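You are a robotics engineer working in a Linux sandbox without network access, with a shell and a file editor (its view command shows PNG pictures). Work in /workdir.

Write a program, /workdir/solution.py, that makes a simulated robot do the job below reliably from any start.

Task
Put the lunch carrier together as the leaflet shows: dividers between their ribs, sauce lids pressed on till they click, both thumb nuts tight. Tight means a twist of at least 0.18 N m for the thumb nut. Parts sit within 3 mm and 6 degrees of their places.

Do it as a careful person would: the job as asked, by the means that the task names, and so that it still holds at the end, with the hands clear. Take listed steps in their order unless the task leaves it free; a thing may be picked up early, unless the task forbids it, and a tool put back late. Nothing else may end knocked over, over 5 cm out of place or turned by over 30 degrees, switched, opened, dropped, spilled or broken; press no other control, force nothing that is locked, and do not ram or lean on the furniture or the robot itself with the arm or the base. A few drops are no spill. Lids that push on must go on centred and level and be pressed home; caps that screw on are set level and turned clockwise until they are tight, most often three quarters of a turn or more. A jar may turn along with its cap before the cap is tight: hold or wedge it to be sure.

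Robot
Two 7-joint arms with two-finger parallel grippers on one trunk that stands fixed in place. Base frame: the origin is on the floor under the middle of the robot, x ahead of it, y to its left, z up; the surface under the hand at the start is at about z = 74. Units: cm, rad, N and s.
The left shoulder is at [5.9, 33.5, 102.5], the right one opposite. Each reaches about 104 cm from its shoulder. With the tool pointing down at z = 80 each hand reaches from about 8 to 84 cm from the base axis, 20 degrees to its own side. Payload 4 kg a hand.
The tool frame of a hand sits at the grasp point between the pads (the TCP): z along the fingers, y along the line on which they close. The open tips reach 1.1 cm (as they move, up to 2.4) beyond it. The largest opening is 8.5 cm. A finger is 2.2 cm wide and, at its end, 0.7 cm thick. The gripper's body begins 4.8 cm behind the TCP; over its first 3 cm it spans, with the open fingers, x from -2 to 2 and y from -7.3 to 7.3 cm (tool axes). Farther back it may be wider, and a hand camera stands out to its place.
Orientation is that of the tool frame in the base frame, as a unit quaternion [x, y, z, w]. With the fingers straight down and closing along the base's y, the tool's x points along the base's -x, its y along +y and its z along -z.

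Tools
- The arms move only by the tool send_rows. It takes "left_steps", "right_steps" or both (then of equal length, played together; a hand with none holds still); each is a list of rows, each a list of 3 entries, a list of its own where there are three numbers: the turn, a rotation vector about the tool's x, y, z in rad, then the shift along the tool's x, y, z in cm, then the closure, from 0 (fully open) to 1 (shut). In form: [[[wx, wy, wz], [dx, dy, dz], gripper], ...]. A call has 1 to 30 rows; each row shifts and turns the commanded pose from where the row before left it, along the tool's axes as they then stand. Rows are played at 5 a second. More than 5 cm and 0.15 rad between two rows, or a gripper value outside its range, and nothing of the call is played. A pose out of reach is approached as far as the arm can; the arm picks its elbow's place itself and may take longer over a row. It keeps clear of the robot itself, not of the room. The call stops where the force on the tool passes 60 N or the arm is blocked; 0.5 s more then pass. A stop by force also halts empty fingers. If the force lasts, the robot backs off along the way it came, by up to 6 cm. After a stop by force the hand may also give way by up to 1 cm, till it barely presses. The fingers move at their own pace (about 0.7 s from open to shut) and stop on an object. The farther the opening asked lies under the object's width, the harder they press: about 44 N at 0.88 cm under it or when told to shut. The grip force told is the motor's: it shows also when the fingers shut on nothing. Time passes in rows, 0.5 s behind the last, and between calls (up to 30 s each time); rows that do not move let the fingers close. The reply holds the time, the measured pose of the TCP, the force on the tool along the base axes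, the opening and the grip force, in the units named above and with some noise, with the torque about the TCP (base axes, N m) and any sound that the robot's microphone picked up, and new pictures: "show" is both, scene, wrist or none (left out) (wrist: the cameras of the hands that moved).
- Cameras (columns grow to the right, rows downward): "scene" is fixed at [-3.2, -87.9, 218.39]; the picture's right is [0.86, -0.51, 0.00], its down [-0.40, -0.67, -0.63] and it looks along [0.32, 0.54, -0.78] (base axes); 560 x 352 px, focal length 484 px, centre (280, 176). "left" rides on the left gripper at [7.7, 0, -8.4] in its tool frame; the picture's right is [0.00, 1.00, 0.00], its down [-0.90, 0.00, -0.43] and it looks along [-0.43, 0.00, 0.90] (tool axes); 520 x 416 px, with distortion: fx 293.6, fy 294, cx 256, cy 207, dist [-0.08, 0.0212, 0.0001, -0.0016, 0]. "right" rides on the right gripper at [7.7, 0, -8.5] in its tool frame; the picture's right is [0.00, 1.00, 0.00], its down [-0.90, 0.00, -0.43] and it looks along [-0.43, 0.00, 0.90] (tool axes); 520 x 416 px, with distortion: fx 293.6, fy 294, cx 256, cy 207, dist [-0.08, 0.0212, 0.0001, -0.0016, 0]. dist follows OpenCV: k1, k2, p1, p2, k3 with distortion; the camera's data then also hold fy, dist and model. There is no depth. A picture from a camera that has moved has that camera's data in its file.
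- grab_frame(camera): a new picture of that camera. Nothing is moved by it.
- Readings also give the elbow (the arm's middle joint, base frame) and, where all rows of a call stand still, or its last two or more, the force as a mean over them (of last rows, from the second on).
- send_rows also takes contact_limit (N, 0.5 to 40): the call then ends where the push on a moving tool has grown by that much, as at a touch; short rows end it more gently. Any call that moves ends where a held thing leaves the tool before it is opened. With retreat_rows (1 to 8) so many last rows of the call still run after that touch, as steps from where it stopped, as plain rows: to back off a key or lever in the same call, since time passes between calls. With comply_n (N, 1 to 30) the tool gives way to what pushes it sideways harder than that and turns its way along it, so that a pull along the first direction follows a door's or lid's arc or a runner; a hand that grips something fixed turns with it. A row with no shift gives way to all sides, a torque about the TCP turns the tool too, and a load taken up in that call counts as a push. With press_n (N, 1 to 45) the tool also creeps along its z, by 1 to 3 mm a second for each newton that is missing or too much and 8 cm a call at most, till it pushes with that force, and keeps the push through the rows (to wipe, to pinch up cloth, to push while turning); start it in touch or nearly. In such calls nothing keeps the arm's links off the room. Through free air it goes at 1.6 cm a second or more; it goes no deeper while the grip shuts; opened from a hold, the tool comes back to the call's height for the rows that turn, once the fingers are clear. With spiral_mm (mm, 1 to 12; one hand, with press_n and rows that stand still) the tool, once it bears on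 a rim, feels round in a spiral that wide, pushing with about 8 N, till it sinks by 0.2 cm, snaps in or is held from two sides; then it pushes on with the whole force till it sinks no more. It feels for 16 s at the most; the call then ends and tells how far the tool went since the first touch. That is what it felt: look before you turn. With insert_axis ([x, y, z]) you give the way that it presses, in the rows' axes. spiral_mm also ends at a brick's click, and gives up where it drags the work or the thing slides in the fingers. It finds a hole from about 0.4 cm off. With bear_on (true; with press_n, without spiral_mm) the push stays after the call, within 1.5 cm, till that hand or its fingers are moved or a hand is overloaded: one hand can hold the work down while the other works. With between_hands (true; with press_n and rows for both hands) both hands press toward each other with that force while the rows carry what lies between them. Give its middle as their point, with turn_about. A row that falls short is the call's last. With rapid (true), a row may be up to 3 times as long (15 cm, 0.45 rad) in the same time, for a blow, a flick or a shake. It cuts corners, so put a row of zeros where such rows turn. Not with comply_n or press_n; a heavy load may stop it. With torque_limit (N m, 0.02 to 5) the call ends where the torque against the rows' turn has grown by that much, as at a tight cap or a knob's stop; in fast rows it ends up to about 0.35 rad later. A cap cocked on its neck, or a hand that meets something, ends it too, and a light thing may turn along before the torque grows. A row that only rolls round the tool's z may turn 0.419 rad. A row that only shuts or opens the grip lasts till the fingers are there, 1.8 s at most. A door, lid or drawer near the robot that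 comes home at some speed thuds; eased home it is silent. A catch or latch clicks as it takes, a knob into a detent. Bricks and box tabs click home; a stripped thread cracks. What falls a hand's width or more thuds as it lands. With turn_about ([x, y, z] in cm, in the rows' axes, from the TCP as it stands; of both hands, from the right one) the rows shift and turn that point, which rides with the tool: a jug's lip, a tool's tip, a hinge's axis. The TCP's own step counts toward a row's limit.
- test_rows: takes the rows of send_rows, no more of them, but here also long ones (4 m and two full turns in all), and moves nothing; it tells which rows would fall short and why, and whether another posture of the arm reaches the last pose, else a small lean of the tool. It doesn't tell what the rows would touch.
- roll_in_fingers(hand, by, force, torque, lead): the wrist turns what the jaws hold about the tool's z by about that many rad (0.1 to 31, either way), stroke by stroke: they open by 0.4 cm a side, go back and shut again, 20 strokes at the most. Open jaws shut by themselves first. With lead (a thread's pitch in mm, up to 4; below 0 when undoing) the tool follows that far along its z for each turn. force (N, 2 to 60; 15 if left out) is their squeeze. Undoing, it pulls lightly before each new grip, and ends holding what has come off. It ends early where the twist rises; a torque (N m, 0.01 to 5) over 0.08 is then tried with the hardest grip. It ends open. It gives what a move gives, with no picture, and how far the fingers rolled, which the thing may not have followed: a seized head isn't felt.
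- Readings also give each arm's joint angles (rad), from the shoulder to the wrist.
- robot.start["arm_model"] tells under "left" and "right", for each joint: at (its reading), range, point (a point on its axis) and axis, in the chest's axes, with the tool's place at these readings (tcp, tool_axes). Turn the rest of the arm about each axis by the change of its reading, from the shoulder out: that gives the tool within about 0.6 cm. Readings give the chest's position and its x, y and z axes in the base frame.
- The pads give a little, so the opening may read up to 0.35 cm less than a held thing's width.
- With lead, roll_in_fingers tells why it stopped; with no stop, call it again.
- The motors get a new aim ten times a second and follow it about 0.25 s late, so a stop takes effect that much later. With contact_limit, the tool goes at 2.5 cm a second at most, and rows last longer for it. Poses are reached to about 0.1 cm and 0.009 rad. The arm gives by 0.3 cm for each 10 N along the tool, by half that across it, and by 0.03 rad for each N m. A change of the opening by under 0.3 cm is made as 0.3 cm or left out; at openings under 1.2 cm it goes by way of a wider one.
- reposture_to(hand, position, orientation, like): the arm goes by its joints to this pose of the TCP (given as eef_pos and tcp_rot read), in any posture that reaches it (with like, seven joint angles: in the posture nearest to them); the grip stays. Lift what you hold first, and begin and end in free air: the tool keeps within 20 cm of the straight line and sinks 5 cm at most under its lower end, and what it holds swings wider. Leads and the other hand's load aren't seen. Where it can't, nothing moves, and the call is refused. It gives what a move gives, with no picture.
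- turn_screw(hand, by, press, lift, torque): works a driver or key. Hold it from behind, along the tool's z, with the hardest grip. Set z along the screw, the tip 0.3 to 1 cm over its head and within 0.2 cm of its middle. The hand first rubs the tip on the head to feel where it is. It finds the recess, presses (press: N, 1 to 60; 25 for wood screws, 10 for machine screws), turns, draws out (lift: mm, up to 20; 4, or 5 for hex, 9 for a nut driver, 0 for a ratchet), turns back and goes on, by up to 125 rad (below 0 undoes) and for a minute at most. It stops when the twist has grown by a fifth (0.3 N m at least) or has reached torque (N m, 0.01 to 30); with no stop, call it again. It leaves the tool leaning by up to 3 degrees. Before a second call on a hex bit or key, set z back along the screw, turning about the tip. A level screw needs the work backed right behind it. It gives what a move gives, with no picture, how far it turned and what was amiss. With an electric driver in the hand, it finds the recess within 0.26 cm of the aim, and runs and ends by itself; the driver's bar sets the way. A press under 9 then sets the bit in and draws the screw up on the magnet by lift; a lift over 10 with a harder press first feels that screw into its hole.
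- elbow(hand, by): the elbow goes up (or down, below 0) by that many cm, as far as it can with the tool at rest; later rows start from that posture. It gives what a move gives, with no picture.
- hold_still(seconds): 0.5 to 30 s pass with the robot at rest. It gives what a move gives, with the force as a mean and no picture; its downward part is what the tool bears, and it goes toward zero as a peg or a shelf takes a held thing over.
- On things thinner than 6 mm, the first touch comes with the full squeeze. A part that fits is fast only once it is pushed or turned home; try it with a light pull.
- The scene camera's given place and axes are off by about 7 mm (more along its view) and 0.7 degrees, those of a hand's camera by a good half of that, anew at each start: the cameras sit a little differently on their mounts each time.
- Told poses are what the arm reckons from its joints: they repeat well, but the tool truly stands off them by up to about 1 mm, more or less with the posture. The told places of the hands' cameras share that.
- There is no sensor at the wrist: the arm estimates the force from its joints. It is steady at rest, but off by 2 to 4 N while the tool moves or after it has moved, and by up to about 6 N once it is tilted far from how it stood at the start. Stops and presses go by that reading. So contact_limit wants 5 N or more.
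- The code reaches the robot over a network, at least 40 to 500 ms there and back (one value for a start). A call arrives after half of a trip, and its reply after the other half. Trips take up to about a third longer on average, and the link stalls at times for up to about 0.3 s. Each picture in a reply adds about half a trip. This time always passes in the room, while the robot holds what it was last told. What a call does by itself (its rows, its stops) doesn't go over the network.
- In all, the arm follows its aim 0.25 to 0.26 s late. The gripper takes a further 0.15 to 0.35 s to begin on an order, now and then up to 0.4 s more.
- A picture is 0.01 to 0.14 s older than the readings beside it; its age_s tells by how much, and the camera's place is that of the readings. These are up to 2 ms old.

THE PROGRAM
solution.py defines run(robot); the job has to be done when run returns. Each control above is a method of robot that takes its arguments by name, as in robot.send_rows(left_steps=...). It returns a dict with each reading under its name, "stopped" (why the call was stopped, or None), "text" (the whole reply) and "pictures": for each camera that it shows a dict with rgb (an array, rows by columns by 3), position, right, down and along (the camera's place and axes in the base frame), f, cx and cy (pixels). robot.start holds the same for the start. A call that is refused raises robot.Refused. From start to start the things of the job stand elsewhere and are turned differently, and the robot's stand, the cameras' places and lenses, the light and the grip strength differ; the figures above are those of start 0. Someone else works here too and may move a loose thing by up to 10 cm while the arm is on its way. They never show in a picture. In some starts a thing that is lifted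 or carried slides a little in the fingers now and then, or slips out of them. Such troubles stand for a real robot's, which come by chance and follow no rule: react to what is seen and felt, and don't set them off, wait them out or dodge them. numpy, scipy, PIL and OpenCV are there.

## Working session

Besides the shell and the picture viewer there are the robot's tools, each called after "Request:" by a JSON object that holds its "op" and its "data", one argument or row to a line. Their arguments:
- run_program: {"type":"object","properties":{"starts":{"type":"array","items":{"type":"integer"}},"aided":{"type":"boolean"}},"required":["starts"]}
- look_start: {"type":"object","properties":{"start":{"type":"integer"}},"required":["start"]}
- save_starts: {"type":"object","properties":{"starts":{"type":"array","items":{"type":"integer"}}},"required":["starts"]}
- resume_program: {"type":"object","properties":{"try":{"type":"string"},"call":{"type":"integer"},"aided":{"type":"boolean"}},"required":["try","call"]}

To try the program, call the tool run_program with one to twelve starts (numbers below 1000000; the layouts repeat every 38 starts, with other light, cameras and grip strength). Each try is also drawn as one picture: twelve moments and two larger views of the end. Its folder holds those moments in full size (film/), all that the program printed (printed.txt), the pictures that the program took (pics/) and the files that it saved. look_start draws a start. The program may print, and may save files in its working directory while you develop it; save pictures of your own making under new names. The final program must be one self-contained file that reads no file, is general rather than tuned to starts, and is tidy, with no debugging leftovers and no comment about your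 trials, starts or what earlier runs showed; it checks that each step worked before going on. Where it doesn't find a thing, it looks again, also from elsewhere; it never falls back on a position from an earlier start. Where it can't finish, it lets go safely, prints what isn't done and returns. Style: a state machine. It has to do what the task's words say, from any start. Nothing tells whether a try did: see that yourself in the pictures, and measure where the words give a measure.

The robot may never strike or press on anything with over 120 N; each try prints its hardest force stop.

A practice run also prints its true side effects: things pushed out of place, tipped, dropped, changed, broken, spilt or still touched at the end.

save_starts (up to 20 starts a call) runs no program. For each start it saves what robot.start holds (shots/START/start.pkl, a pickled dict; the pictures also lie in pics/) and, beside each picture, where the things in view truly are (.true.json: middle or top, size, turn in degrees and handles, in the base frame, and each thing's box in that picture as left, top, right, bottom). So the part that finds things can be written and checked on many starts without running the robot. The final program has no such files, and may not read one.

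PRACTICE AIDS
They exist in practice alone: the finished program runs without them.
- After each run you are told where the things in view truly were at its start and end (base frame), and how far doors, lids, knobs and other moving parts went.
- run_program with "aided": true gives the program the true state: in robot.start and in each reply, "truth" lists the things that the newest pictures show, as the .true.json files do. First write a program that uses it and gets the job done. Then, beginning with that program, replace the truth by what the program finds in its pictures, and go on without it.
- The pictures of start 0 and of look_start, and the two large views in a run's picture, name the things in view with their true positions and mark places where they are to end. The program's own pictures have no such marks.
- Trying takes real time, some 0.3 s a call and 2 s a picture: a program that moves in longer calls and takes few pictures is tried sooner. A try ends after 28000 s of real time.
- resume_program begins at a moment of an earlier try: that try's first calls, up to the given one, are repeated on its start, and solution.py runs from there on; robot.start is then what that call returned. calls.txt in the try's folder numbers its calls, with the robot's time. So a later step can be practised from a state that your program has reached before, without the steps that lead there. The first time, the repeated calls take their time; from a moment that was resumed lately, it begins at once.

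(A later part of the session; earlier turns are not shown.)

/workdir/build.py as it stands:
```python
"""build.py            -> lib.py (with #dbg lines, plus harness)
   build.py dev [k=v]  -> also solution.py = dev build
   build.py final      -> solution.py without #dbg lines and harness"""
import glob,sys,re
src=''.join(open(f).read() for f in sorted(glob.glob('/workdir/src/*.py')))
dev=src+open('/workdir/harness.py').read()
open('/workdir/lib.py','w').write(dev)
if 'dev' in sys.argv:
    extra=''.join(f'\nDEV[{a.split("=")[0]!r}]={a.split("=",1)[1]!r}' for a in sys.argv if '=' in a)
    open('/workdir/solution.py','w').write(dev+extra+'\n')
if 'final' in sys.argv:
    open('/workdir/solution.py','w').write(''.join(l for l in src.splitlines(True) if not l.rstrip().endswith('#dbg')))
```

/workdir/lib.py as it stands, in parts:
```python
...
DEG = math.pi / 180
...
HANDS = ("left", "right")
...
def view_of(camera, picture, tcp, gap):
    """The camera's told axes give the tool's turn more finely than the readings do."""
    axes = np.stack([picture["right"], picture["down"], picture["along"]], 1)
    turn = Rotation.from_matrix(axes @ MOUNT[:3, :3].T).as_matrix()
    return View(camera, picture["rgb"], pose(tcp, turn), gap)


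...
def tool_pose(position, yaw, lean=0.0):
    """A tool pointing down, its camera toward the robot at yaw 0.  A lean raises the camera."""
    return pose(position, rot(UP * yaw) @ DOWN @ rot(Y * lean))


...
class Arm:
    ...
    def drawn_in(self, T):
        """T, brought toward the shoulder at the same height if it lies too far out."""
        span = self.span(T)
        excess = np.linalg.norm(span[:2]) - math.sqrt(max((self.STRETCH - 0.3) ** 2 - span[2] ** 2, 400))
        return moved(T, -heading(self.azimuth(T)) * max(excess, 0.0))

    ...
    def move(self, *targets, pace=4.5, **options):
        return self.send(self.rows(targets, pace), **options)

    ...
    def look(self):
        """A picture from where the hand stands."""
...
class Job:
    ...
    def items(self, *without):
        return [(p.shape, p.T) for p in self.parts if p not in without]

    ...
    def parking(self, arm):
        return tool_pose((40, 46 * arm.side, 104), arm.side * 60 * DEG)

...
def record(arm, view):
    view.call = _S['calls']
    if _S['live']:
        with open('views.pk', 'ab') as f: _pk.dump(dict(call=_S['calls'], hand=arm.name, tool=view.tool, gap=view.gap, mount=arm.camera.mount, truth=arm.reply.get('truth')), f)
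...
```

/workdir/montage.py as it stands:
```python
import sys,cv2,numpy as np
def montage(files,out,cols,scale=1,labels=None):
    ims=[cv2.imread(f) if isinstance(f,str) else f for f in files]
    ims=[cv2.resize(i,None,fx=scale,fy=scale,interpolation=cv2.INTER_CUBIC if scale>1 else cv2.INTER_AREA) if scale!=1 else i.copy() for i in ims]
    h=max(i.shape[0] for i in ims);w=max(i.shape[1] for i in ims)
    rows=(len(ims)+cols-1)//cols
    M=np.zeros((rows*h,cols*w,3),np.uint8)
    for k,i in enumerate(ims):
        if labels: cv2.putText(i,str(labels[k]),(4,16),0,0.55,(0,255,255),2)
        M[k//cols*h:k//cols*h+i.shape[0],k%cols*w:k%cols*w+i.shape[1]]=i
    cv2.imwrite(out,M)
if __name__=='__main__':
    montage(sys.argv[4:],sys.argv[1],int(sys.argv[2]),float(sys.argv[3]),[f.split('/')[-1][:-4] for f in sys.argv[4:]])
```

Request:
{"op": "resume_program", "data": {
  "try": "011_start14",
  "call": 221,
  "aided": true
}}

```text
start 14: the program ran to its end; ended at 446 s after 10 calls; force stops 0; side effects: none; picture: runs/012_start14/film.png
truly, at the start (base frame, cm): lunch carrier frame middle [69.8, 6.0, 83.8], turned 18.0 degrees; blue enamel pot middle [71.7, 30.2, 77.5], turned -48.0 degrees; steel pot lid middle [73.3, -12.1, 75.6], turned -91.0 degrees; pot divider middle [62.4, -26.3, 76.5], turned -91.0 degrees; white enamel pot middle [52.7, 48.5, 77.5], turned 59.0 degrees; steel pot lid middle [72.9, -26.5, 75.6], turned -91.0 degrees; pot divider middle [56.9, -26.2, 76.5], turned -91.0 degrees; red enamel pot middle [72.4, 44.9, 77.5], turned -48.0 degrees; steel pot lid middle [59.5, -11.7, 75.6], turned -91.0 degrees; yellow sauce cup middle [57.0, 33.4, 76.1], turned -91.0 degrees; orange sauce cup middle [58.8,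 27.1, 76.1], turned -93.0 degrees; handle bar middle [49.4, -13.0, 77.2], turned -91.0 degrees; yellow sauce lid middle [50.5, 26.1, 75.4], turned -148.0 degrees; thumb nut middle [50.0, -25.5, 75.6], turned 179.0 degrees; orange sauce lid middle [51.6, 34.7, 75.4], turned 177.0 degrees; thumb nut middle [49.8, -31.3, 75.6], turned 179.0 degrees
truly, at the end (base frame, cm): lunch carrier frame middle [51.6, 5.4, 83.8], turned -27.0 degrees; blue enamel pot middle [51.7, 5.5, 77.2], turned -27.0 degrees; steel pot lid middle [73.3, -12.1, 75.6], turned -91.0 degrees; white enamel pot middle [51.6, 5.5, 83.0], turned 153.0 degrees; steel pot lid middle [51.6, 5.5, 85.2], turned -54.0 degrees; red enamel pot middle [62.4, 13.6, 79.4], turned -12.0 degrees; steel pot lid middle [51.7, 5.5, 79.4], turned -102.0 degrees; yellow sauce cup middle [57.0, 33.4, 76.1], turned -91.0 degrees; orange sauce cup middle [58.8, 27.1, 76.1], turned -93.0 degrees; handle bar middle [49.4, -13.0, 77.2], turned -91.0 degrees; yellow sauce lid middle [50.5, 26.1, 75.4], turned -148.0 degrees; thumb nut middle [50.0, -25.5, 75.6], turned 179.0 degrees; orange sauce lid middle [51.6, 34.7, 75.4], turned 177.0 degrees; thumb nut middle [49.8, -31.3, 75.6], turned 179.0 degrees; enamel pot board middle [63.8, 38.1, 74.4], turned -93.0 degrees
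y').read(), g); g['main'](robot)
                                                                                        ~~~~~~~~~^^^^^^^
  File "<string>", line 22, in main
  File "<string>", line 7, in mount
  File "solution.py", line 1023, in mount
    held, goal, seat = self.align(arm, part, held, seats)
                       ~~~~~~~~~~^^^^^^^^^^^^^^^^^^^^^^^^
  File "solution.py", line 984, in align
    _, _, turn, seat = self.best_end(arm, self.obstacles(part), part.kind, seats, inv(held), width + 0.4, arm.tool)
    ^^^^^^^^^^^^^^^^
TypeError: cannot unpack non-iterable NoneType object
```

```bash
cd /workdir
cat > exp/s.py <<'E'
def main(robot):
    job=Job(robot)
    import pickle
    pickle.dump({h:{k:v for k,v in robot.start['pictures'][h].items() if k!='rgb'} for h in HANDS}|{'truth':robot.start['truth'],'chest':(robot.start['chest position'],robot.start['chest axes'])},open('lens.pk','wb'))
    for arm in job.arms.values():
        record(arm,view_of(arm.camera, robot.start["pictures"][arm.name], arm.tool[:3, 3], arm.gap))
        middle = 10 + 27 * arm.side
        for x, y, yaw, lean in ((60, 8, 35, -3), (62, 2, 105, 3), (61, 4, 200, 12), (64, -3, 280, 3), (60, -18, 300, 0)):
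            arm.move(arm.drawn_in(tool_pose((x, middle + y * arm.side, 101), arm.side * yaw * DEG, lean * DEG)))
            arm.look()
        arm.move(job.parking(arm))
E
python build.py dev script=s
```

```text
(no output)
```

Request:
{"op": "run_program", "data": {
  "starts": [2,4,6,8,11,15,18,20,22,26,34,35],
  "aided": true
}}

```text
start 2: the program ran to its end; ended at 56 s after 24 calls; force stops 0; side effects: none; picture: runs/013_start2/film.png
truly, at the start (base frame, cm): lunch carrier frame middle [69.2, 15.4, 83.8], turned 170.0 degrees; blue enamel pot middle [73.7, 31.0, 77.5], turned -168.0 degrees; steel pot lid middle [75.4, -6.3, 75.6], turned -89.0 degrees; pot divider middle [65.1, -20.9, 76.5], turned -89.0 degrees; white enamel pot middle [48.6, 55.3, 77.5], turned -161.0 degrees; steel pot lid middle [75.6, -20.8, 75.6], turned -89.0 degrees; pot divider middle [59.6, -21.0, 76.5], turned -89.0 degrees; red enamel pot middle [70.0, 49.2, 77.5], turned -45.0 degrees; steel pot lid middle [61.6, -6.5, 75.6], turned -89.0 degrees; yellow sauce cup middle [57.2, 38.0, 76.1], turned -90.0 degrees; orange sauce cup middle [51.4, 7.9, 75.3], turned 80.0 degrees; handle bar middle [51.6, -8.1, 77.2], turned -89.0 degrees; yellow sauce lid middle [49.8, 30.7, 75.4], turned -180.0 degrees; thumb nut middle [52.6, -20.6, 75.6], turned -179.0 degrees; orange sauce lid middle [49.7, 37.9, 75.4], turned -180.0 degrees; thumb nut middle [52.7, -26.4, 75.6], turned -179.0 degrees
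truly, at the end (base frame, cm): lunch carrier frame middle [69.2, 15.4, 83.8], turned 170.0 degrees; blue enamel pot middle [73.7, 31.0, 77.5], turned -168.0 degrees; steel pot lid middle [75.4, -6.3, 75.6], turned -89.0 degrees; pot divider middle [65.1, -20.9, 76.5], turned -89.0 degrees; steel pot lid middle [75.6, -20.8, 75.6], turned -89.0 degrees; pot divider middle [59.6, -21.0, 76.5], turned -89.0 degrees; red enamel pot middle [70.0, 49.2, 77.5], turned -45.0 degrees; steel pot lid middle [61.6, -6.5, 75.6], turned -89.0 degrees; orange sauce cup middle [51.4, 7.9, 75.3], turned 80.0 degrees; handle bar middle [51.6, -8.1, 77.2], turned -89.0 degrees; yellow sauce lid middle [49.8, 30.7, 75.4], turned -180.0 degrees; thumb nut middle [52.6, -20.6, 75.6], turned -179.0 degrees; thumb nut middle [52.7, -26.4, 75.6], turned -179.0 degrees; enamel pot board middle [61.7, 42.0, 74.4], turned -90.0 degrees

start 4: the program ran to its end; ended at 55 s after 24 calls; force stops 0; side effects: none; picture: runs/013_start4/film.png
truly, at the start (base frame, cm): lunch carrier frame middle [69.3, 2.8, 83.8], turned -87.0 degrees; blue enamel pot middle [76.0, 24.5, 77.5], turned -45.0 degrees; steel pot lid middle [77.7, -15.5, 75.6], turned -90.0 degrees; pot divider middle [67.2, -30.0, 76.5], turned -90.0 degrees; white enamel pot middle [57.6, 49.3, 77.3], turned -67.0 degrees; steel pot lid middle [77.7, -30.0, 75.6], turned -90.0 degrees; pot divider middle [61.7, -30.0, 76.5], turned -90.0 degrees; red enamel pot middle [76.0, 39.2, 77.5], turned -45.0 degrees; steel pot lid middle [63.9, -15.5, 75.6], turned -90.0 degrees; yellow sauce cup middle [63.2, 28.0, 76.1], turned -90.0 degrees; orange sauce cup middle [57.7, 9.8, 75.3], turned -126.0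 degrees; handle bar middle [52.4, -18.6, 77.2], turned 100.0 degrees; yellow sauce lid middle [55.7, 20.8, 75.4], turned 180.0 degrees; thumb nut middle [56.0, -29.6, 75.6], turned -11.0 degrees; orange sauce lid middle [55.7, 28.0, 75.4], turned 180.0 degrees; thumb nut middle [57.6, -37.3, 75.6], turned 127.0 degrees
truly, at the end (base frame, cm): lunch carrier frame middle [69.3, 2.8, 83.8], turned -87.0 degrees; blue enamel pot middle [76.0, 24.5, 77.5], turned -45.0 degrees; steel pot lid middle [77.7, -15.5, 75.6], turned -90.0 degrees; pot divider middle [67.2, -30.0, 76.5], turned -90.0 degrees; white enamel pot middle [57.6, 49.3, 77.3], turned -67.0 degrees; steel pot lid middle [77.7, -30.0, 75.6], turned -90.0 degrees; pot divider middle [61.7, -30.0, 76.5], turned -90.0 degrees; red enamel pot middle [76.0, 39.2, 77.5], turned -45.0 degrees; steel pot lid middle [63.9, -15.5, 75.6], turned -90.0 degrees; yellow sauce cup middle [63.2, 28.0, 76.1], turned -90.0 degrees; orange sauce cup middle [57.7, 9.8, 75.3], turned -126.0 degrees; handle bar middle [52.4, -18.6, 77.2], turned 100.0 degrees; yellow sauce lid middle [55.7, 20.8, 75.4], turned 180.0 degrees; thumb nut middle [56.0, -29.6, 75.6], turned -11.0 degrees; orange sauce lid middle [55.7, 28.0, 75.4], turned 180.0 degrees; thumb nut middle [57.6, -37.3, 75.6], turned 127.0 degrees

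start 6: the program ran to its end; ended at 60 s after 24 calls; force stops 0; side effects: none; picture: runs/013_start6/film.png
truly, at the start (base frame, cm): lunch carrier frame middle [64.7, 19.8, 83.8], turned -86.0 degrees; blue enamel pot middle [70.3, 40.3, 77.5], turned -44.0 degrees; steel pot lid middle [72.7, -0.5, 75.6], turned -90.0 degrees; pot divider middle [62.2, -15.0, 76.5], turned -90.0 degrees; white enamel pot middle [48.7, 63.4, 77.5], turned -68.0 degrees; steel pot lid middle [72.7, -15.0, 75.6], turned -90.0 degrees; pot divider middle [56.7, -15.0, 76.5], turned -90.0 degrees; red enamel pot middle [69.9, 55.0, 77.5], turned -44.0 degrees; steel pot lid middle [58.9, -0.5, 75.6], turned -90.0 degrees; yellow sauce cup middle [57.4, 43.5, 76.1], turned -89.0 degrees; orange sauce cup middle [51.1, 16.1, 75.3], turned 41.0 degrees; handle bar middle [48.9, -2.0, 77.2], turned -90.0 degrees; yellow sauce lid middle [50.1, 36.1, 75.4], turned -179.0 degrees; thumb nut middle [49.7, -14.5, 75.6], turned 180.0 degrees; orange sauce lid middle [49.9, 43.3, 75.4], turned -179.0 degrees; thumb nut middle [49.0, -21.9, 75.6], turned -34.0 degrees
truly, at the end (base frame, cm): lunch carrier frame middle [64.7, 19.8, 83.8], turned -86.0 degrees; blue enamel pot middle [70.3, 40.3, 77.5], turned -44.0 degrees; steel pot lid middle [72.7, -0.5, 75.6], turned -90.0 degrees; pot divider middle [62.2, -15.0, 76.5], turned -90.0 degrees; white enamel pot middle [48.7, 63.4, 77.5], turned -68.0 degrees; steel pot lid middle [72.7, -15.0, 75.6], turned -90.0 degrees; pot divider middle [56.7, -15.0, 76.5], turned -90.0 degrees; red enamel pot middle [69.9, 55.0, 77.5], turned -44.0 degrees; steel pot lid middle [58.9, -0.5, 75.6], turned -90.0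 degrees; yellow sauce cup middle [57.4, 43.5, 76.1], turned -89.0 degrees; orange sauce cup middle [51.1, 16.1, 75.3], turned 41.0 degrees; handle bar middle [48.9, -2.0, 77.2], turned -90.0 degrees; yellow sauce lid middle [50.1, 36.1, 75.4], turned -179.0 degrees; thumb nut middle [49.7, -14.5, 75.6], turned 180.0 degrees; orange sauce lid middle [49.9, 43.3, 75.4], turned -179.0 degrees; thumb nut middle [49.0, -21.9, 75.6], turned -34.0 degrees

start 8: the program ran to its end; ended at 55 s after 24 calls; force stops 0; side effects: none; picture: runs/013_start8/film.png
truly, at the start (base frame, cm): lunch carrier frame middle [69.6, 10.1, 83.8], turned 162.0 degrees; blue enamel pot middle [71.0, 29.5, 77.5], turned -45.0 degrees; steel pot lid middle [72.7, -10.5, 75.6], turned -90.0 degrees; pot divider middle [62.2, -25.0, 76.5], turned -90.0 degrees; white enamel pot middle [52.9, 54.1, 77.3], turned 101.0 degrees; steel pot lid middle [72.7, -25.0, 75.6], turned -90.0 degrees; pot divider middle [56.7, -25.0, 76.5], turned -90.0 degrees; red enamel pot middle [71.0, 44.2, 77.5], turned -45.0 degrees; steel pot lid middle [57.7, -11.5, 75.6], turned 152.0 degrees; yellow sauce cup middle [45.2, 39.7, 75.9], turned 8.0 degrees; orange sauce cup middle [52.5, 13.9, 75.3], turned -18.0 degrees; handle bar middle [46.2, -13.4, 77.2], turned -90.0 degrees; yellow sauce lid middle [50.7, 25.8, 75.4], turned 180.0 degrees; thumb nut middle [49.8, -25.8, 75.6], turned -168.0 degrees; orange sauce lid middle [50.7, 33.0, 75.4], turned 180.0 degrees; thumb nut middle [50.5, -32.3, 75.6], turned 63.0 degrees
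truly, at the end (base frame, cm): lunch carrier frame middle [69.6, 10.1, 83.8], turned 162.0 degrees; blue enamel pot middle [71.0, 29.5, 77.5], turned -45.0 degrees; steel pot lid middle [72.7, -10.5, 75.6], turned -90.0 degrees; pot divider middle [62.2, -25.0, 76.5], turned -90.0 degrees; white enamel pot middle [52.9, 54.1, 77.3], turned 101.0 degrees; steel pot lid middle [72.7, -25.0, 75.6], turned -90.0 degrees; pot divider middle [56.7, -25.0, 76.5], turned -90.0 degrees; red enamel pot middle [71.0, 44.2, 77.5], turned -45.0 degrees; steel pot lid middle [57.7, -11.5, 75.6], turned 152.0 degrees; yellow sauce cup middle [45.2, 39.7, 75.9], turned 8.0 degrees; orange sauce cup middle [52.5, 13.9, 75.3], turned -18.0 degrees; handle bar middle [46.2, -13.4, 77.2], turned -90.0 degrees; yellow sauce lid middle [50.7, 25.8, 75.4], turned 180.0 degrees; thumb nut middle [49.8, -25.8, 75.6], turned -168.0 degrees; orange sauce lid middle [50.7, 33.0, 75.4], turned 180.0 degrees; thumb nut middle [50.5, -32.3, 75.6], turned 63.0 degrees

start 11: the program ran to its end; ended at 61 s after 24 calls; force stops 0; side effects: none; picture: runs/013_start11/film.png
truly, at the start (base frame, cm): lunch carrier frame middle [69.3, 9.5, 83.8], turned 155.0 degrees; blue enamel pot middle [71.0, 29.5, 77.5], turned -45.0 degrees; steel pot lid middle [72.7, -10.5, 75.6], turned -90.0 degrees; pot divider middle [62.2, -25.0, 76.5], turned -90.0 degrees; white enamel pot middle [48.8, 47.4, 77.5], turned 86.0 degrees; steel pot lid middle [72.7, -25.0, 75.6], turned -90.0 degrees; pot divider middle [56.7, -25.0, 76.5], turned -90.0 degrees; red enamel pot middle [71.0, 44.2, 77.5], turned -45.0 degrees; steel pot lid middle [58.9, -10.5, 75.6], turned -90.0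 degrees; yellow sauce cup middle [58.2, 33.0, 76.1], turned -90.0 degrees; orange sauce cup middle [51.6, 12.1, 75.3], turned -138.0 degrees; handle bar middle [63.5, -36.4, 76.4], turned 2.0 degrees; yellow sauce lid middle [50.7, 25.8, 75.4], turned 180.0 degrees; thumb nut middle [49.7, -24.5, 75.6], turned 180.0 degrees; orange sauce lid middle [50.7, 33.0, 75.4], turned 180.0 degrees; thumb nut middle [49.7, -30.3, 75.6], turned 180.0 degrees
truly, at the end (base frame, cm): lunch carrier frame middle [69.3, 9.5, 83.8], turned 155.0 degrees; blue enamel pot middle [71.0, 29.5, 77.5], turned -45.0 degrees; steel pot lid middle [72.7, -10.5, 75.6], turned -90.0 degrees; pot divider middle [62.2, -25.0, 76.5], turned -90.0 degrees; white enamel pot middle [48.8, 47.4, 77.5], turned 86.0 degrees; steel pot lid middle [72.7, -25.0, 75.6], turned -90.0 degrees; pot divider middle [56.7, -25.0, 76.5], turned -90.0 degrees; red enamel pot middle [71.0, 44.2, 77.5], turned -45.0 degrees; steel pot lid middle [58.9, -10.5, 75.6], turned -90.0 degrees; yellow sauce cup middle [58.2, 33.0, 76.1], turned -90.0 degrees; orange sauce cup middle [51.6, 12.1, 75.3], turned -138.0 degrees; handle bar middle [63.5, -36.4, 76.4], turned 2.0 degrees; yellow sauce lid middle [50.7, 25.8, 75.4], turned 180.0 degrees; thumb nut middle [49.7, -24.5, 75.6], turned 180.0 degrees; orange sauce lid middle [50.7, 33.0, 75.4], turned 180.0 degrees; thumb nut middle [49.7, -30.3, 75.6], turned 180.0 degrees

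start 15: the program ran to its end; ended at 58 s after 24 calls; force stops 0; side effects: none; picture: runs/013_start15/film.png
truly, at the start (base frame, cm): lunch carrier frame middle [68.8, 9.8, 83.8], turned 180.0 degrees; blue enamel pot middle [69.9, 29.7, 77.5], turned -47.0 degrees; steel pot lid middle [72.7, -10.5, 75.6], turned -90.0 degrees; pot divider middle [62.2, -25.0, 76.5], turned -90.0 degrees; white enamel pot middle [49.5, 46.4, 77.5], turned 5.0 degrees; steel pot lid middle [72.7, -25.0, 75.6], turned -90.0 degrees; pot divider middle [56.7, -25.0, 76.5], turned -90.0 degrees; red enamel pot middle [70.3, 44.4, 77.5], turned -47.0 degrees; steel pot lid middle [58.9, -10.5, 75.6], turned -90.0 degrees; yellow sauce cup middle [57.2, 33.6, 76.1], turned -92.0 degrees; orange sauce cup middle [57.0, 26.4, 76.1], turned -92.0 degrees; handle bar middle [56.9, -37.3, 76.4], turned -167.0 degrees; yellow sauce lid middle [49.5, 26.6, 75.4], turned 178.0 degrees; thumb nut middle [51.4, -24.7, 75.6], turned 126.0 degrees; orange sauce lid middle [49.7, 33.8, 75.4], turned 178.0 degrees; thumb nut middle [49.7, -30.3, 75.6], turned 180.0 degrees
truly, at the end (base frame, cm): lunch carrier frame middle [68.8, 9.8, 83.8], turned 180.0 degrees; blue enamel pot middle [69.9, 29.7, 77.5], turned -47.0 degrees; steel pot lid middle [72.7, -10.5, 75.6], turned -90.0 degrees; pot divider middle [62.2, -25.0, 76.5], turned -90.0 degrees; white enamel pot middle [49.5, 46.4, 77.5], turned 5.0 degrees; steel pot lid middle [72.7, -25.0, 75.6], turned -90.0 degrees; pot divider middle [56.7, -25.0, 76.5], turned -90.0 degrees; red enamel pot middle [70.3, 44.4, 77.5], turned -47.0 degrees; steel pot lid middle [58.9, -10.5, 75.6], turned -90.0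 degrees; yellow sauce cup middle [57.2, 33.6, 76.1], turned -92.0 degrees; orange sauce cup middle [57.0, 26.4, 76.1], turned -92.0 degrees; handle bar middle [56.9, -37.3, 76.4], turned -167.0 degrees; yellow sauce lid middle [49.5, 26.6, 75.4], turned 178.0 degrees; thumb nut middle [51.4, -24.7, 75.6], turned 126.0 degrees; orange sauce lid middle [49.7, 33.8, 75.4], turned 178.0 degrees; thumb nut middle [49.7, -30.3, 75.6], turned 180.0 degrees

start 18: the program ran to its end; ended at 59 s after 24 calls; force stops 0; side effects: none; picture: runs/013_start18/film.png
truly, at the start (base frame, cm): lunch carrier frame middle [69.1, 9.3, 83.8], turned -24.0 degrees; blue enamel pot middle [71.0, 29.5, 77.5], turned -45.0 degrees; steel pot lid middle [72.8, -13.2, 75.6], turned -11.0 degrees; pot divider middle [62.5, -26.8, 76.5], turned -91.0 degrees; white enamel pot middle [54.4, 44.2, 77.5], turned -45.0 degrees; steel pot lid middle [73.0, -26.9, 75.6], turned -91.0 degrees; pot divider middle [57.0, -26.7, 76.5], turned -91.0 degrees; red enamel pot middle [71.0, 44.2, 77.5], turned -45.0 degrees; steel pot lid middle [59.4, -12.3, 75.6], turned -91.0 degrees; yellow sauce cup middle [58.2, 33.0, 76.1], turned -90.0 degrees; orange sauce cup middle [50.9, 20.1, 75.7], turned 82.0 degrees; handle bar middle [49.4, -13.6, 77.2], turned -91.0 degrees; yellow sauce lid middle [50.7, 25.8, 75.4], turned 180.0 degrees; thumb nut middle [51.3, -24.5, 75.6], turned -145.0 degrees; orange sauce lid middle [50.7, 33.0, 75.4], turned 180.0 degrees; thumb nut middle [50.2, -29.5, 75.6], turned 28.0 degrees
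truly, at the end (base frame, cm): lunch carrier frame middle [69.1, 9.3, 83.8], turned -24.0 degrees; blue enamel pot middle [71.0, 29.5, 77.5], turned -45.0 degrees; steel pot lid middle [72.8, -13.2, 75.6], turned -11.0 degrees; pot divider middle [62.5, -26.8, 76.5], turned -91.0 degrees; white enamel pot middle [54.4, 44.2, 77.5], turned -45.0 degrees; steel pot lid middle [73.0, -26.9, 75.6], turned -91.0 degrees; pot divider middle [57.0, -26.7, 76.5], turned -91.0 degrees; red enamel pot middle [71.0, 44.2, 77.5], turned -45.0 degrees; steel pot lid middle [59.4, -12.3, 75.6], turned -91.0 degrees; yellow sauce cup middle [58.2, 33.0, 76.1], turned -90.0 degrees; orange sauce cup middle [50.9, 20.1, 75.7], turned 82.0 degrees; handle bar middle [49.4, -13.6, 77.2], turned -91.0 degrees; yellow sauce lid middle [50.7, 25.8, 75.4], turned 180.0 degrees; thumb nut middle [51.3, -24.5, 75.6], turned -145.0 degrees; orange sauce lid middle [50.7, 33.0, 75.4], turned 180.0 degrees; thumb nut middle [50.2, -29.5, 75.6], turned 28.0 degrees

start 20: the program ran to its end; ended at 65 s after 24 calls; force stops 0; side effects: none; picture: runs/013_start20/film.png
truly, at the start (base frame, cm): lunch carrier frame middle [71.1, 9.0, 83.8], turned -58.0 degrees; blue enamel pot middle [70.2, 29.9, 77.5], turned -46.0 degrees; steel pot lid middle [72.7, -10.5, 75.6], turned -90.0 degrees; pot divider middle [62.2, -25.0, 76.5], turned -90.0 degrees; white enamel pot middle [50.0, 49.5, 77.5], turned -124.0 degrees; steel pot lid middle [73.1, -23.4, 75.6], turned 101.0 degrees; pot divider middle [56.7, -25.0, 76.5], turned -90.0 degrees; red enamel pot middle [70.5, 44.6, 77.5], turned -46.0 degrees; steel pot lid middle [58.9, -10.5, 75.6], turned -90.0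 degrees; yellow sauce cup middle [56.9, 36.7, 76.1], turned -4.0 degrees; orange sauce cup middle [52.4, 5.1, 75.3], turned 35.0 degrees; handle bar middle [62.0, -35.5, 76.4], turned -2.0 degrees; yellow sauce lid middle [49.9, 26.5, 75.4], turned 179.0 degrees; thumb nut middle [49.7, -24.5, 75.6], turned 180.0 degrees; orange sauce lid middle [50.0, 33.7, 75.4], turned 179.0 degrees; thumb nut middle [49.7, -30.3, 75.6], turned 180.0 degrees
truly, at the end (base frame, cm): lunch carrier frame middle [71.1, 9.0, 83.8], turned -58.0 degrees; blue enamel pot middle [70.2, 29.9, 77.5], turned -46.0 degrees; steel pot lid middle [72.7, -10.5, 75.6], turned -90.0 degrees; pot divider middle [62.2, -25.0, 76.5], turned -90.0 degrees; white enamel pot middle [50.0, 49.5, 77.5], turned -124.0 degrees; steel pot lid middle [73.1, -23.4, 75.6], turned 101.0 degrees; pot divider middle [56.7, -25.0, 76.5], turned -90.0 degrees; red enamel pot middle [70.5, 44.6, 77.5], turned -46.0 degrees; steel pot lid middle [58.9, -10.5, 75.6], turned -90.0 degrees; yellow sauce cup middle [56.9, 36.7, 76.1], turned -4.0 degrees; orange sauce cup middle [52.4, 5.1, 75.3], turned 35.0 degrees; handle bar middle [62.0, -35.5, 76.4], turned -2.0 degrees; yellow sauce lid middle [49.9, 26.5, 75.4], turned 179.0 degrees; thumb nut middle [49.7, -24.5, 75.6], turned 180.0 degrees; orange sauce lid middle [50.0, 33.7, 75.4], turned 179.0 degrees; thumb nut middle [49.7, -30.3, 75.6], turned 180.0 degrees

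start 22: the program ran to its end; ended at 55 s after 24 calls; force stops 0; side effects: none; picture: runs/013_start22/film.png
truly, at the start (base frame, cm): lunch carrier frame middle [70.5, 4.1, 83.8], turned -2.0 degrees; blue enamel pot middle [70.4, 19.3, 77.5], turned -9.0 degrees; steel pot lid middle [72.5, -17.3, 75.6], turned -94.0 degrees; pot divider middle [61.2, -31.1, 76.5], turned -94.0 degrees; white enamel pot middle [51.8, 48.6, 77.3], turned -75.0 degrees; steel pot lid middle [71.6, -31.7, 75.6], turned -94.0 degrees; pot divider middle [55.7, -30.8, 76.5], turned -94.0 degrees; red enamel pot middle [77.3, 37.7, 77.5], turned -84.0 degrees; steel pot lid middle [58.7, -16.4, 75.6], turned -94.0 degrees; yellow sauce cup middle [57.0, 27.2, 76.1], turned -92.0 degrees; orange sauce cup middle [55.5, 19.2, 76.1], turned 118.0 degrees; handle bar middle [48.7, -17.3, 77.2], turned -94.0 degrees; yellow sauce lid middle [47.5, 19.7, 75.4], turned -46.0 degrees; thumb nut middle [48.7, -29.8, 75.6], turned 176.0 degrees; orange sauce lid middle [49.5, 27.4, 75.4], turned 178.0 degrees; thumb nut middle [48.4, -35.6, 75.6], turned 176.0 degrees
truly, at the end (base frame, cm): lunch carrier frame middle [70.5, 4.1, 83.8], turned -2.0 degrees; blue enamel pot middle [70.4, 19.3, 77.5], turned -9.0 degrees; steel pot lid middle [72.5, -17.3, 75.6], turned -94.0 degrees; pot divider middle [61.2, -31.1, 76.5], turned -94.0 degrees; white enamel pot middle [51.8, 48.6, 77.3], turned -75.0 degrees; steel pot lid middle [71.6, -31.7, 75.6], turned -94.0 degrees; pot divider middle [55.7, -30.8, 76.5], turned -94.0 degrees; red enamel pot middle [77.3, 37.7, 77.5], turned -84.0 degrees; steel pot lid middle [58.7, -16.4, 75.6], turned -94.0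 degrees; yellow sauce cup middle [57.0, 27.2, 76.1], turned -92.0 degrees; orange sauce cup middle [55.5, 19.2, 76.1], turned 118.0 degrees; handle bar middle [48.7, -17.3, 77.2], turned -94.0 degrees; yellow sauce lid middle [47.5, 19.7, 75.4], turned -46.0 degrees; thumb nut middle [48.7, -29.8, 75.6], turned 176.0 degrees; orange sauce lid middle [49.5, 27.4, 75.4], turned 178.0 degrees; thumb nut middle [48.4, -35.6, 75.6], turned 176.0 degrees

start 26: the program ran to its end; ended at 61 s after 24 calls; force stops 0; side effects: none; picture: runs/013_start26/film.png
truly, at the start (base frame, cm): lunch carrier frame middle [60.9, 7.7, 83.8], turned -156.0 degrees; blue enamel pot middle [70.9, 26.2, 77.5], turned 179.0 degrees; steel pot lid middle [72.3, -12.6, 75.6], turned -93.0 degrees; pot divider middle [61.0, -26.4, 76.5], turned -93.0 degrees; white enamel pot middle [52.6, 43.0, 77.5], turned -46.0 degrees; steel pot lid middle [72.2, -26.6, 75.6], turned 151.0 degrees; pot divider middle [55.5, -26.1, 76.5], turned -93.0 degrees; red enamel pot middle [78.9, 44.2, 77.4], turned -15.0 degrees; steel pot lid middle [58.5, -11.8, 75.6], turned -93.0 degrees; yellow sauce cup middle [56.2, 31.7, 76.1], turned -91.0 degrees; orange sauce cup middle [56.0, 24.5, 76.1], turned -91.0 degrees; handle bar middle [48.5, -12.7, 77.2], turned -93.0 degrees; yellow sauce lid middle [47.5, 23.7, 75.4], turned 3.0 degrees; thumb nut middle [48.5, -25.2, 75.6], turned 177.0 degrees; orange sauce lid middle [48.7, 31.9, 75.4], turned 179.0 degrees; thumb nut middle [48.2, -31.0, 75.6], turned 177.0 degrees
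truly, at the end (base frame, cm): lunch carrier frame middle [60.9, 7.7, 83.8], turned -156.0 degrees; blue enamel pot middle [70.9, 26.2, 77.5], turned 179.0 degrees; steel pot lid middle [72.3, -12.6, 75.6], turned -93.0 degrees; pot divider middle [61.0, -26.4, 76.5], turned -93.0 degrees; white enamel pot middle [52.6, 43.0, 77.5], turned -46.0 degrees; steel pot lid middle [72.2, -26.6, 75.6], turned 151.0 degrees; pot divider middle [55.5, -26.1, 76.5], turned -93.0 degrees; red enamel pot middle [78.9, 44.2, 77.4], turned -15.0 degrees; steel pot lid middle [58.5, -11.8, 75.6], turned -93.0 degrees; yellow sauce cup middle [56.2, 31.7, 76.1], turned -91.0 degrees; orange sauce cup middle [56.0, 24.5, 76.1], turned -91.0 degrees; handle bar middle [48.5, -12.7, 77.2], turned -93.0 degrees; yellow sauce lid middle [47.5, 23.7, 75.4], turned 3.0 degrees; thumb nut middle [48.5, -25.2, 75.6], turned 177.0 degrees; orange sauce lid middle [48.7, 31.9, 75.4], turned 179.0 degrees; thumb nut middle [48.2, -31.0, 75.6], turned 177.0 degrees

start 34: the program ran to its end; ended at 64 s after 24 calls; force stops 0; side effects: none; picture: runs/013_start34/film.png
truly, at the start (base frame, cm): lunch carrier frame middle [73.5, 8.9, 83.8], turned -124.0 degrees; blue enamel pot middle [76.0, 29.5, 77.5], turned -45.0 degrees; steel pot lid middle [77.7, -10.5, 75.6], turned -90.0 degrees; pot divider middle [67.2, -25.0, 76.5], turned -90.0 degrees; white enamel pot middle [55.8, 53.0, 77.5], turned -142.0 degrees; steel pot lid middle [77.7, -25.0, 75.6], turned -90.0 degrees; pot divider middle [61.7, -25.0, 76.5], turned -90.0 degrees; red enamel pot middle [76.0, 44.2, 77.5], turned -45.0 degrees; steel pot lid middle [62.1, -10.9, 75.6], turned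 -105.0 degrees; yellow sauce cup middle [61.9, 38.3, 76.1], turned 5.0 degrees; orange sauce cup middle [56.4, 5.6, 75.3], turned -124.0 degrees; handle bar middle [67.9, -37.3, 76.4], turned 6.0 degrees; yellow sauce lid middle [55.7, 25.8, 75.4], turned 180.0 degrees; thumb nut middle [54.7, -24.5, 75.6], turned 180.0 degrees; orange sauce lid middle [55.7, 33.0, 75.4], turned 180.0 degrees; thumb nut middle [54.7, -30.3, 75.6], turned 180.0 degrees
truly, at the end (base frame, cm): lunch carrier frame middle [73.5, 8.9, 83.8], turned -124.0 degrees; blue enamel pot middle [76.0, 29.5, 77.5], turned -45.0 degrees; steel pot lid middle [77.7, -10.5, 75.6], turned -90.0 degrees; pot divider middle [67.2, -25.0, 76.5], turned -90.0 degrees; white enamel pot middle [55.8, 53.0, 77.5], turned -142.0 degrees; steel pot lid middle [77.7, -25.0, 75.6], turned -90.0 degrees; pot divider middle [61.7, -25.0, 76.5], turned -90.0 degrees; red enamel pot middle [76.0, 44.2, 77.5], turned -45.0 degrees; steel pot lid middle [62.1, -10.9, 75.6], turned -105.0 degrees; yellow sauce cup middle [61.9, 38.3, 76.1], turned 5.0 degrees; orange sauce cup middle [56.4, 5.6, 75.3], turned -124.0 degrees; handle bar middle [67.9, -37.3, 76.4], turned 6.0 degrees; yellow sauce lid middle [55.7, 25.8, 75.4], turned 180.0 degrees; thumb nut middle [54.7, -24.5, 75.6], turned 180.0 degrees; orange sauce lid middle [55.7, 33.0, 75.4], turned 180.0 degrees; thumb nut middle [54.7, -30.3, 75.6], turned 180.0 degrees

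start 35: the program ran to its end; ended at 42 s after 25 calls; force stops 0; side effects: none; picture: runs/013_start35/film.png
truly, at the start (base frame, cm): lunch carrier frame middle [70.0, 19.7, 83.8], turned -86.0 degrees; blue enamel pot middle [75.3, 40.3, 77.5], turned -45.0 degrees; steel pot lid middle [80.7, -2.4, 75.6], turned -91.0 degrees; pot divider middle [69.9, -16.7, 76.5], turned -91.0 degrees; white enamel pot middle [51.9, 62.3, 77.5], turned -115.0 degrees; steel pot lid middle [79.0, -15.6, 75.6], turned -179.0 degrees; pot divider middle [64.4, -16.5, 76.5], turned -91.0 degrees; red enamel pot middle [75.2, 55.0, 77.5], turned -45.0 degrees; steel pot lid middle [66.9, -2.1, 75.6], turned -91.0 degrees; yellow sauce cup middle [62.5, 43.7, 76.1], turned -90.0 degrees; orange sauce cup middle [60.4, 34.0, 76.1], turned 118.0 degrees; handle bar middle [56.9, -3.4, 77.2], turned -91.0 degrees; yellow sauce lid middle [53.6, 35.9, 75.4], turned -18.0 degrees; thumb nut middle [56.7, -14.0, 75.6], turned -102.0 degrees; orange sauce lid middle [55.0, 43.6, 75.4], turned -180.0 degrees; thumb nut middle [57.6, -20.8, 75.6], turned 130.0 degrees
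truly, at the end (base frame, cm): lunch carrier frame middle [70.0, 19.7, 83.8], turned -86.0 degrees; blue enamel pot middle [75.3, 40.3, 77.5], turned -45.0 degrees; white enamel pot middle [51.9, 62.3, 77.5], turned -115.0 degrees; red enamel pot middle [75.2, 55.0, 77.5], turned -45.0 degrees; yellow sauce cup middle [62.5, 43.7, 76.1], turned -90.0 degrees; orange sauce cup middle [60.4, 34.0, 76.1], turned 118.0 degrees; yellow sauce lid middle [53.6, 35.9, 75.4], turned -18.0 degrees; orange sauce lid middle [55.0, 43.6, 75.4], turned -180.0 degrees; thumb nut middle [57.6, -20.8, 75.6], turned 130.0 degrees; enamel pot board middle [67.0, 47.7, 74.4], turned -90.0 degrees
```

```bash
cd /workdir
cat runs/013_start35/log.txt | cut -c1-250; cat runs/013_start35/calls.txt | tail -14; cat dbg.py; python -c "
import pickle;d=pickle.load(open('runs/013_start35/lens.pk','rb'));print(d['left']);print(d['chest']);print(d['truth'][0])"
```

```text
[25] END real 54.14 cpu 0.49
12 12.2 s send_rows
13 14.4 s send_rows
14 16.5 s send_rows
15 17.3 s send_rows
16 20.5 s send_rows
17 21.3 s send_rows
18 25.3 s send_rows
19 26.0 s send_rows
20 29.6 s send_rows
21 30.3 s send_rows
22 32.3 s send_rows
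23 33.0 s send_rows
24 39.7 s send_rows
25 41.7 s send_rows
import pickle,numpy as np,cv2
import lib
from lib import *
from montage import montage
np.set_printoptions(precision=3,suppress=True,linewidth=200)
KIND={'lunch carrier frame':'frame','enamel pot':'pot','steel pot lid':'lid','pot divider':'divider','sauce cup':'cup','sauce lid':'cap','handle bar':'bar','thumb nut':'nut'}
def kind_of(n):
    for k,v in KIND.items():
        if n.endswith(k): return v
def true_parts(T):
    return [(kind_of(t['name']),level(t['centre'][0],t['centre'][1],t['foot_top_z'][0],t['yaw']*DEG),t['name']) for t in T if kind_of(t['name'])]
def draw(view,items,scale=3,crop=None,others=(),pad=25):
    im=cv2.resize(view.rgb[:,:,::-1].astype(np.uint8),None,fx=scale,fy=scale,interpolation=cv2.INTER_CUBIC); px=[]
    for shape,T in items:
        e=Trace(view,shape,T,[o for o in others if o[1] is not T])
        if not len(e.pixel): continue
        off,w=e.match(1.0); px.append(e.pixel)
        for p,o,ww in zip(e.pixel,off,w):
            c=(0,255,0) if ww>0.25 else (0,0,255)
            cv2.circle(im,tuple((((p+.5)*scale-.5)*16).astype(int)),6*scale+4,c,-1,cv2.LINE_AA,4)
    if crop and px:
        px=np.vstack(px); lo=np.maximum(px.min(0)-pad,0).astype(int)*scale; hi=(px.max(0)+pad).astype(int)*scale
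        im=im[lo[1]:hi[1],lo[0]:hi[0]]; k=crop/max(im.shape[:2]); im=cv2.resize(im,None,fx=k,fy=k,interpolation=cv2.INTER_AREA)
    return im
def desc(T): return f'{T[0,3]:.2f},{T[1,3]:.2f},{T[2,3]:.2f} yaw {yaw_of(T)/DEG:.1f} tilt {tilt_of(T)/DEG:.1f}'
{'position': array([ 46.89,  32.64, 108.58]), 'right': array([8.e-04, 1.e+00, 5.e-04]), 'down': array([ 9.025e-01, -9.000e-04,  4.306e-01]), 'along': array([ 4.306e-01,  1.000e-04, -9.025e-01]), 'f': 293.6, 'cx': 256.0, 'cy': 207.0, 'fy': 294.0, 'dist': array([-0.08  ,  0.0212,  0.0001, -0.0016,  0.    ]), 'model': 'radial', 'age_s': 0.018}
([0.0, -0.01, 102.46], [[1.0, -0.0004, 0.0], [0.0004, 1.0, 0.0], [0.0, 0.0, 1.0]])
{'name': 'lunch carrier frame', 'centre': [70.0, 19.7, 83.8], 'size': [15.6, 11.2, 19.6], 'yaw': -86.0, 'tilt': 0, 'foot_top_z': [74.0, 93.6]}
```

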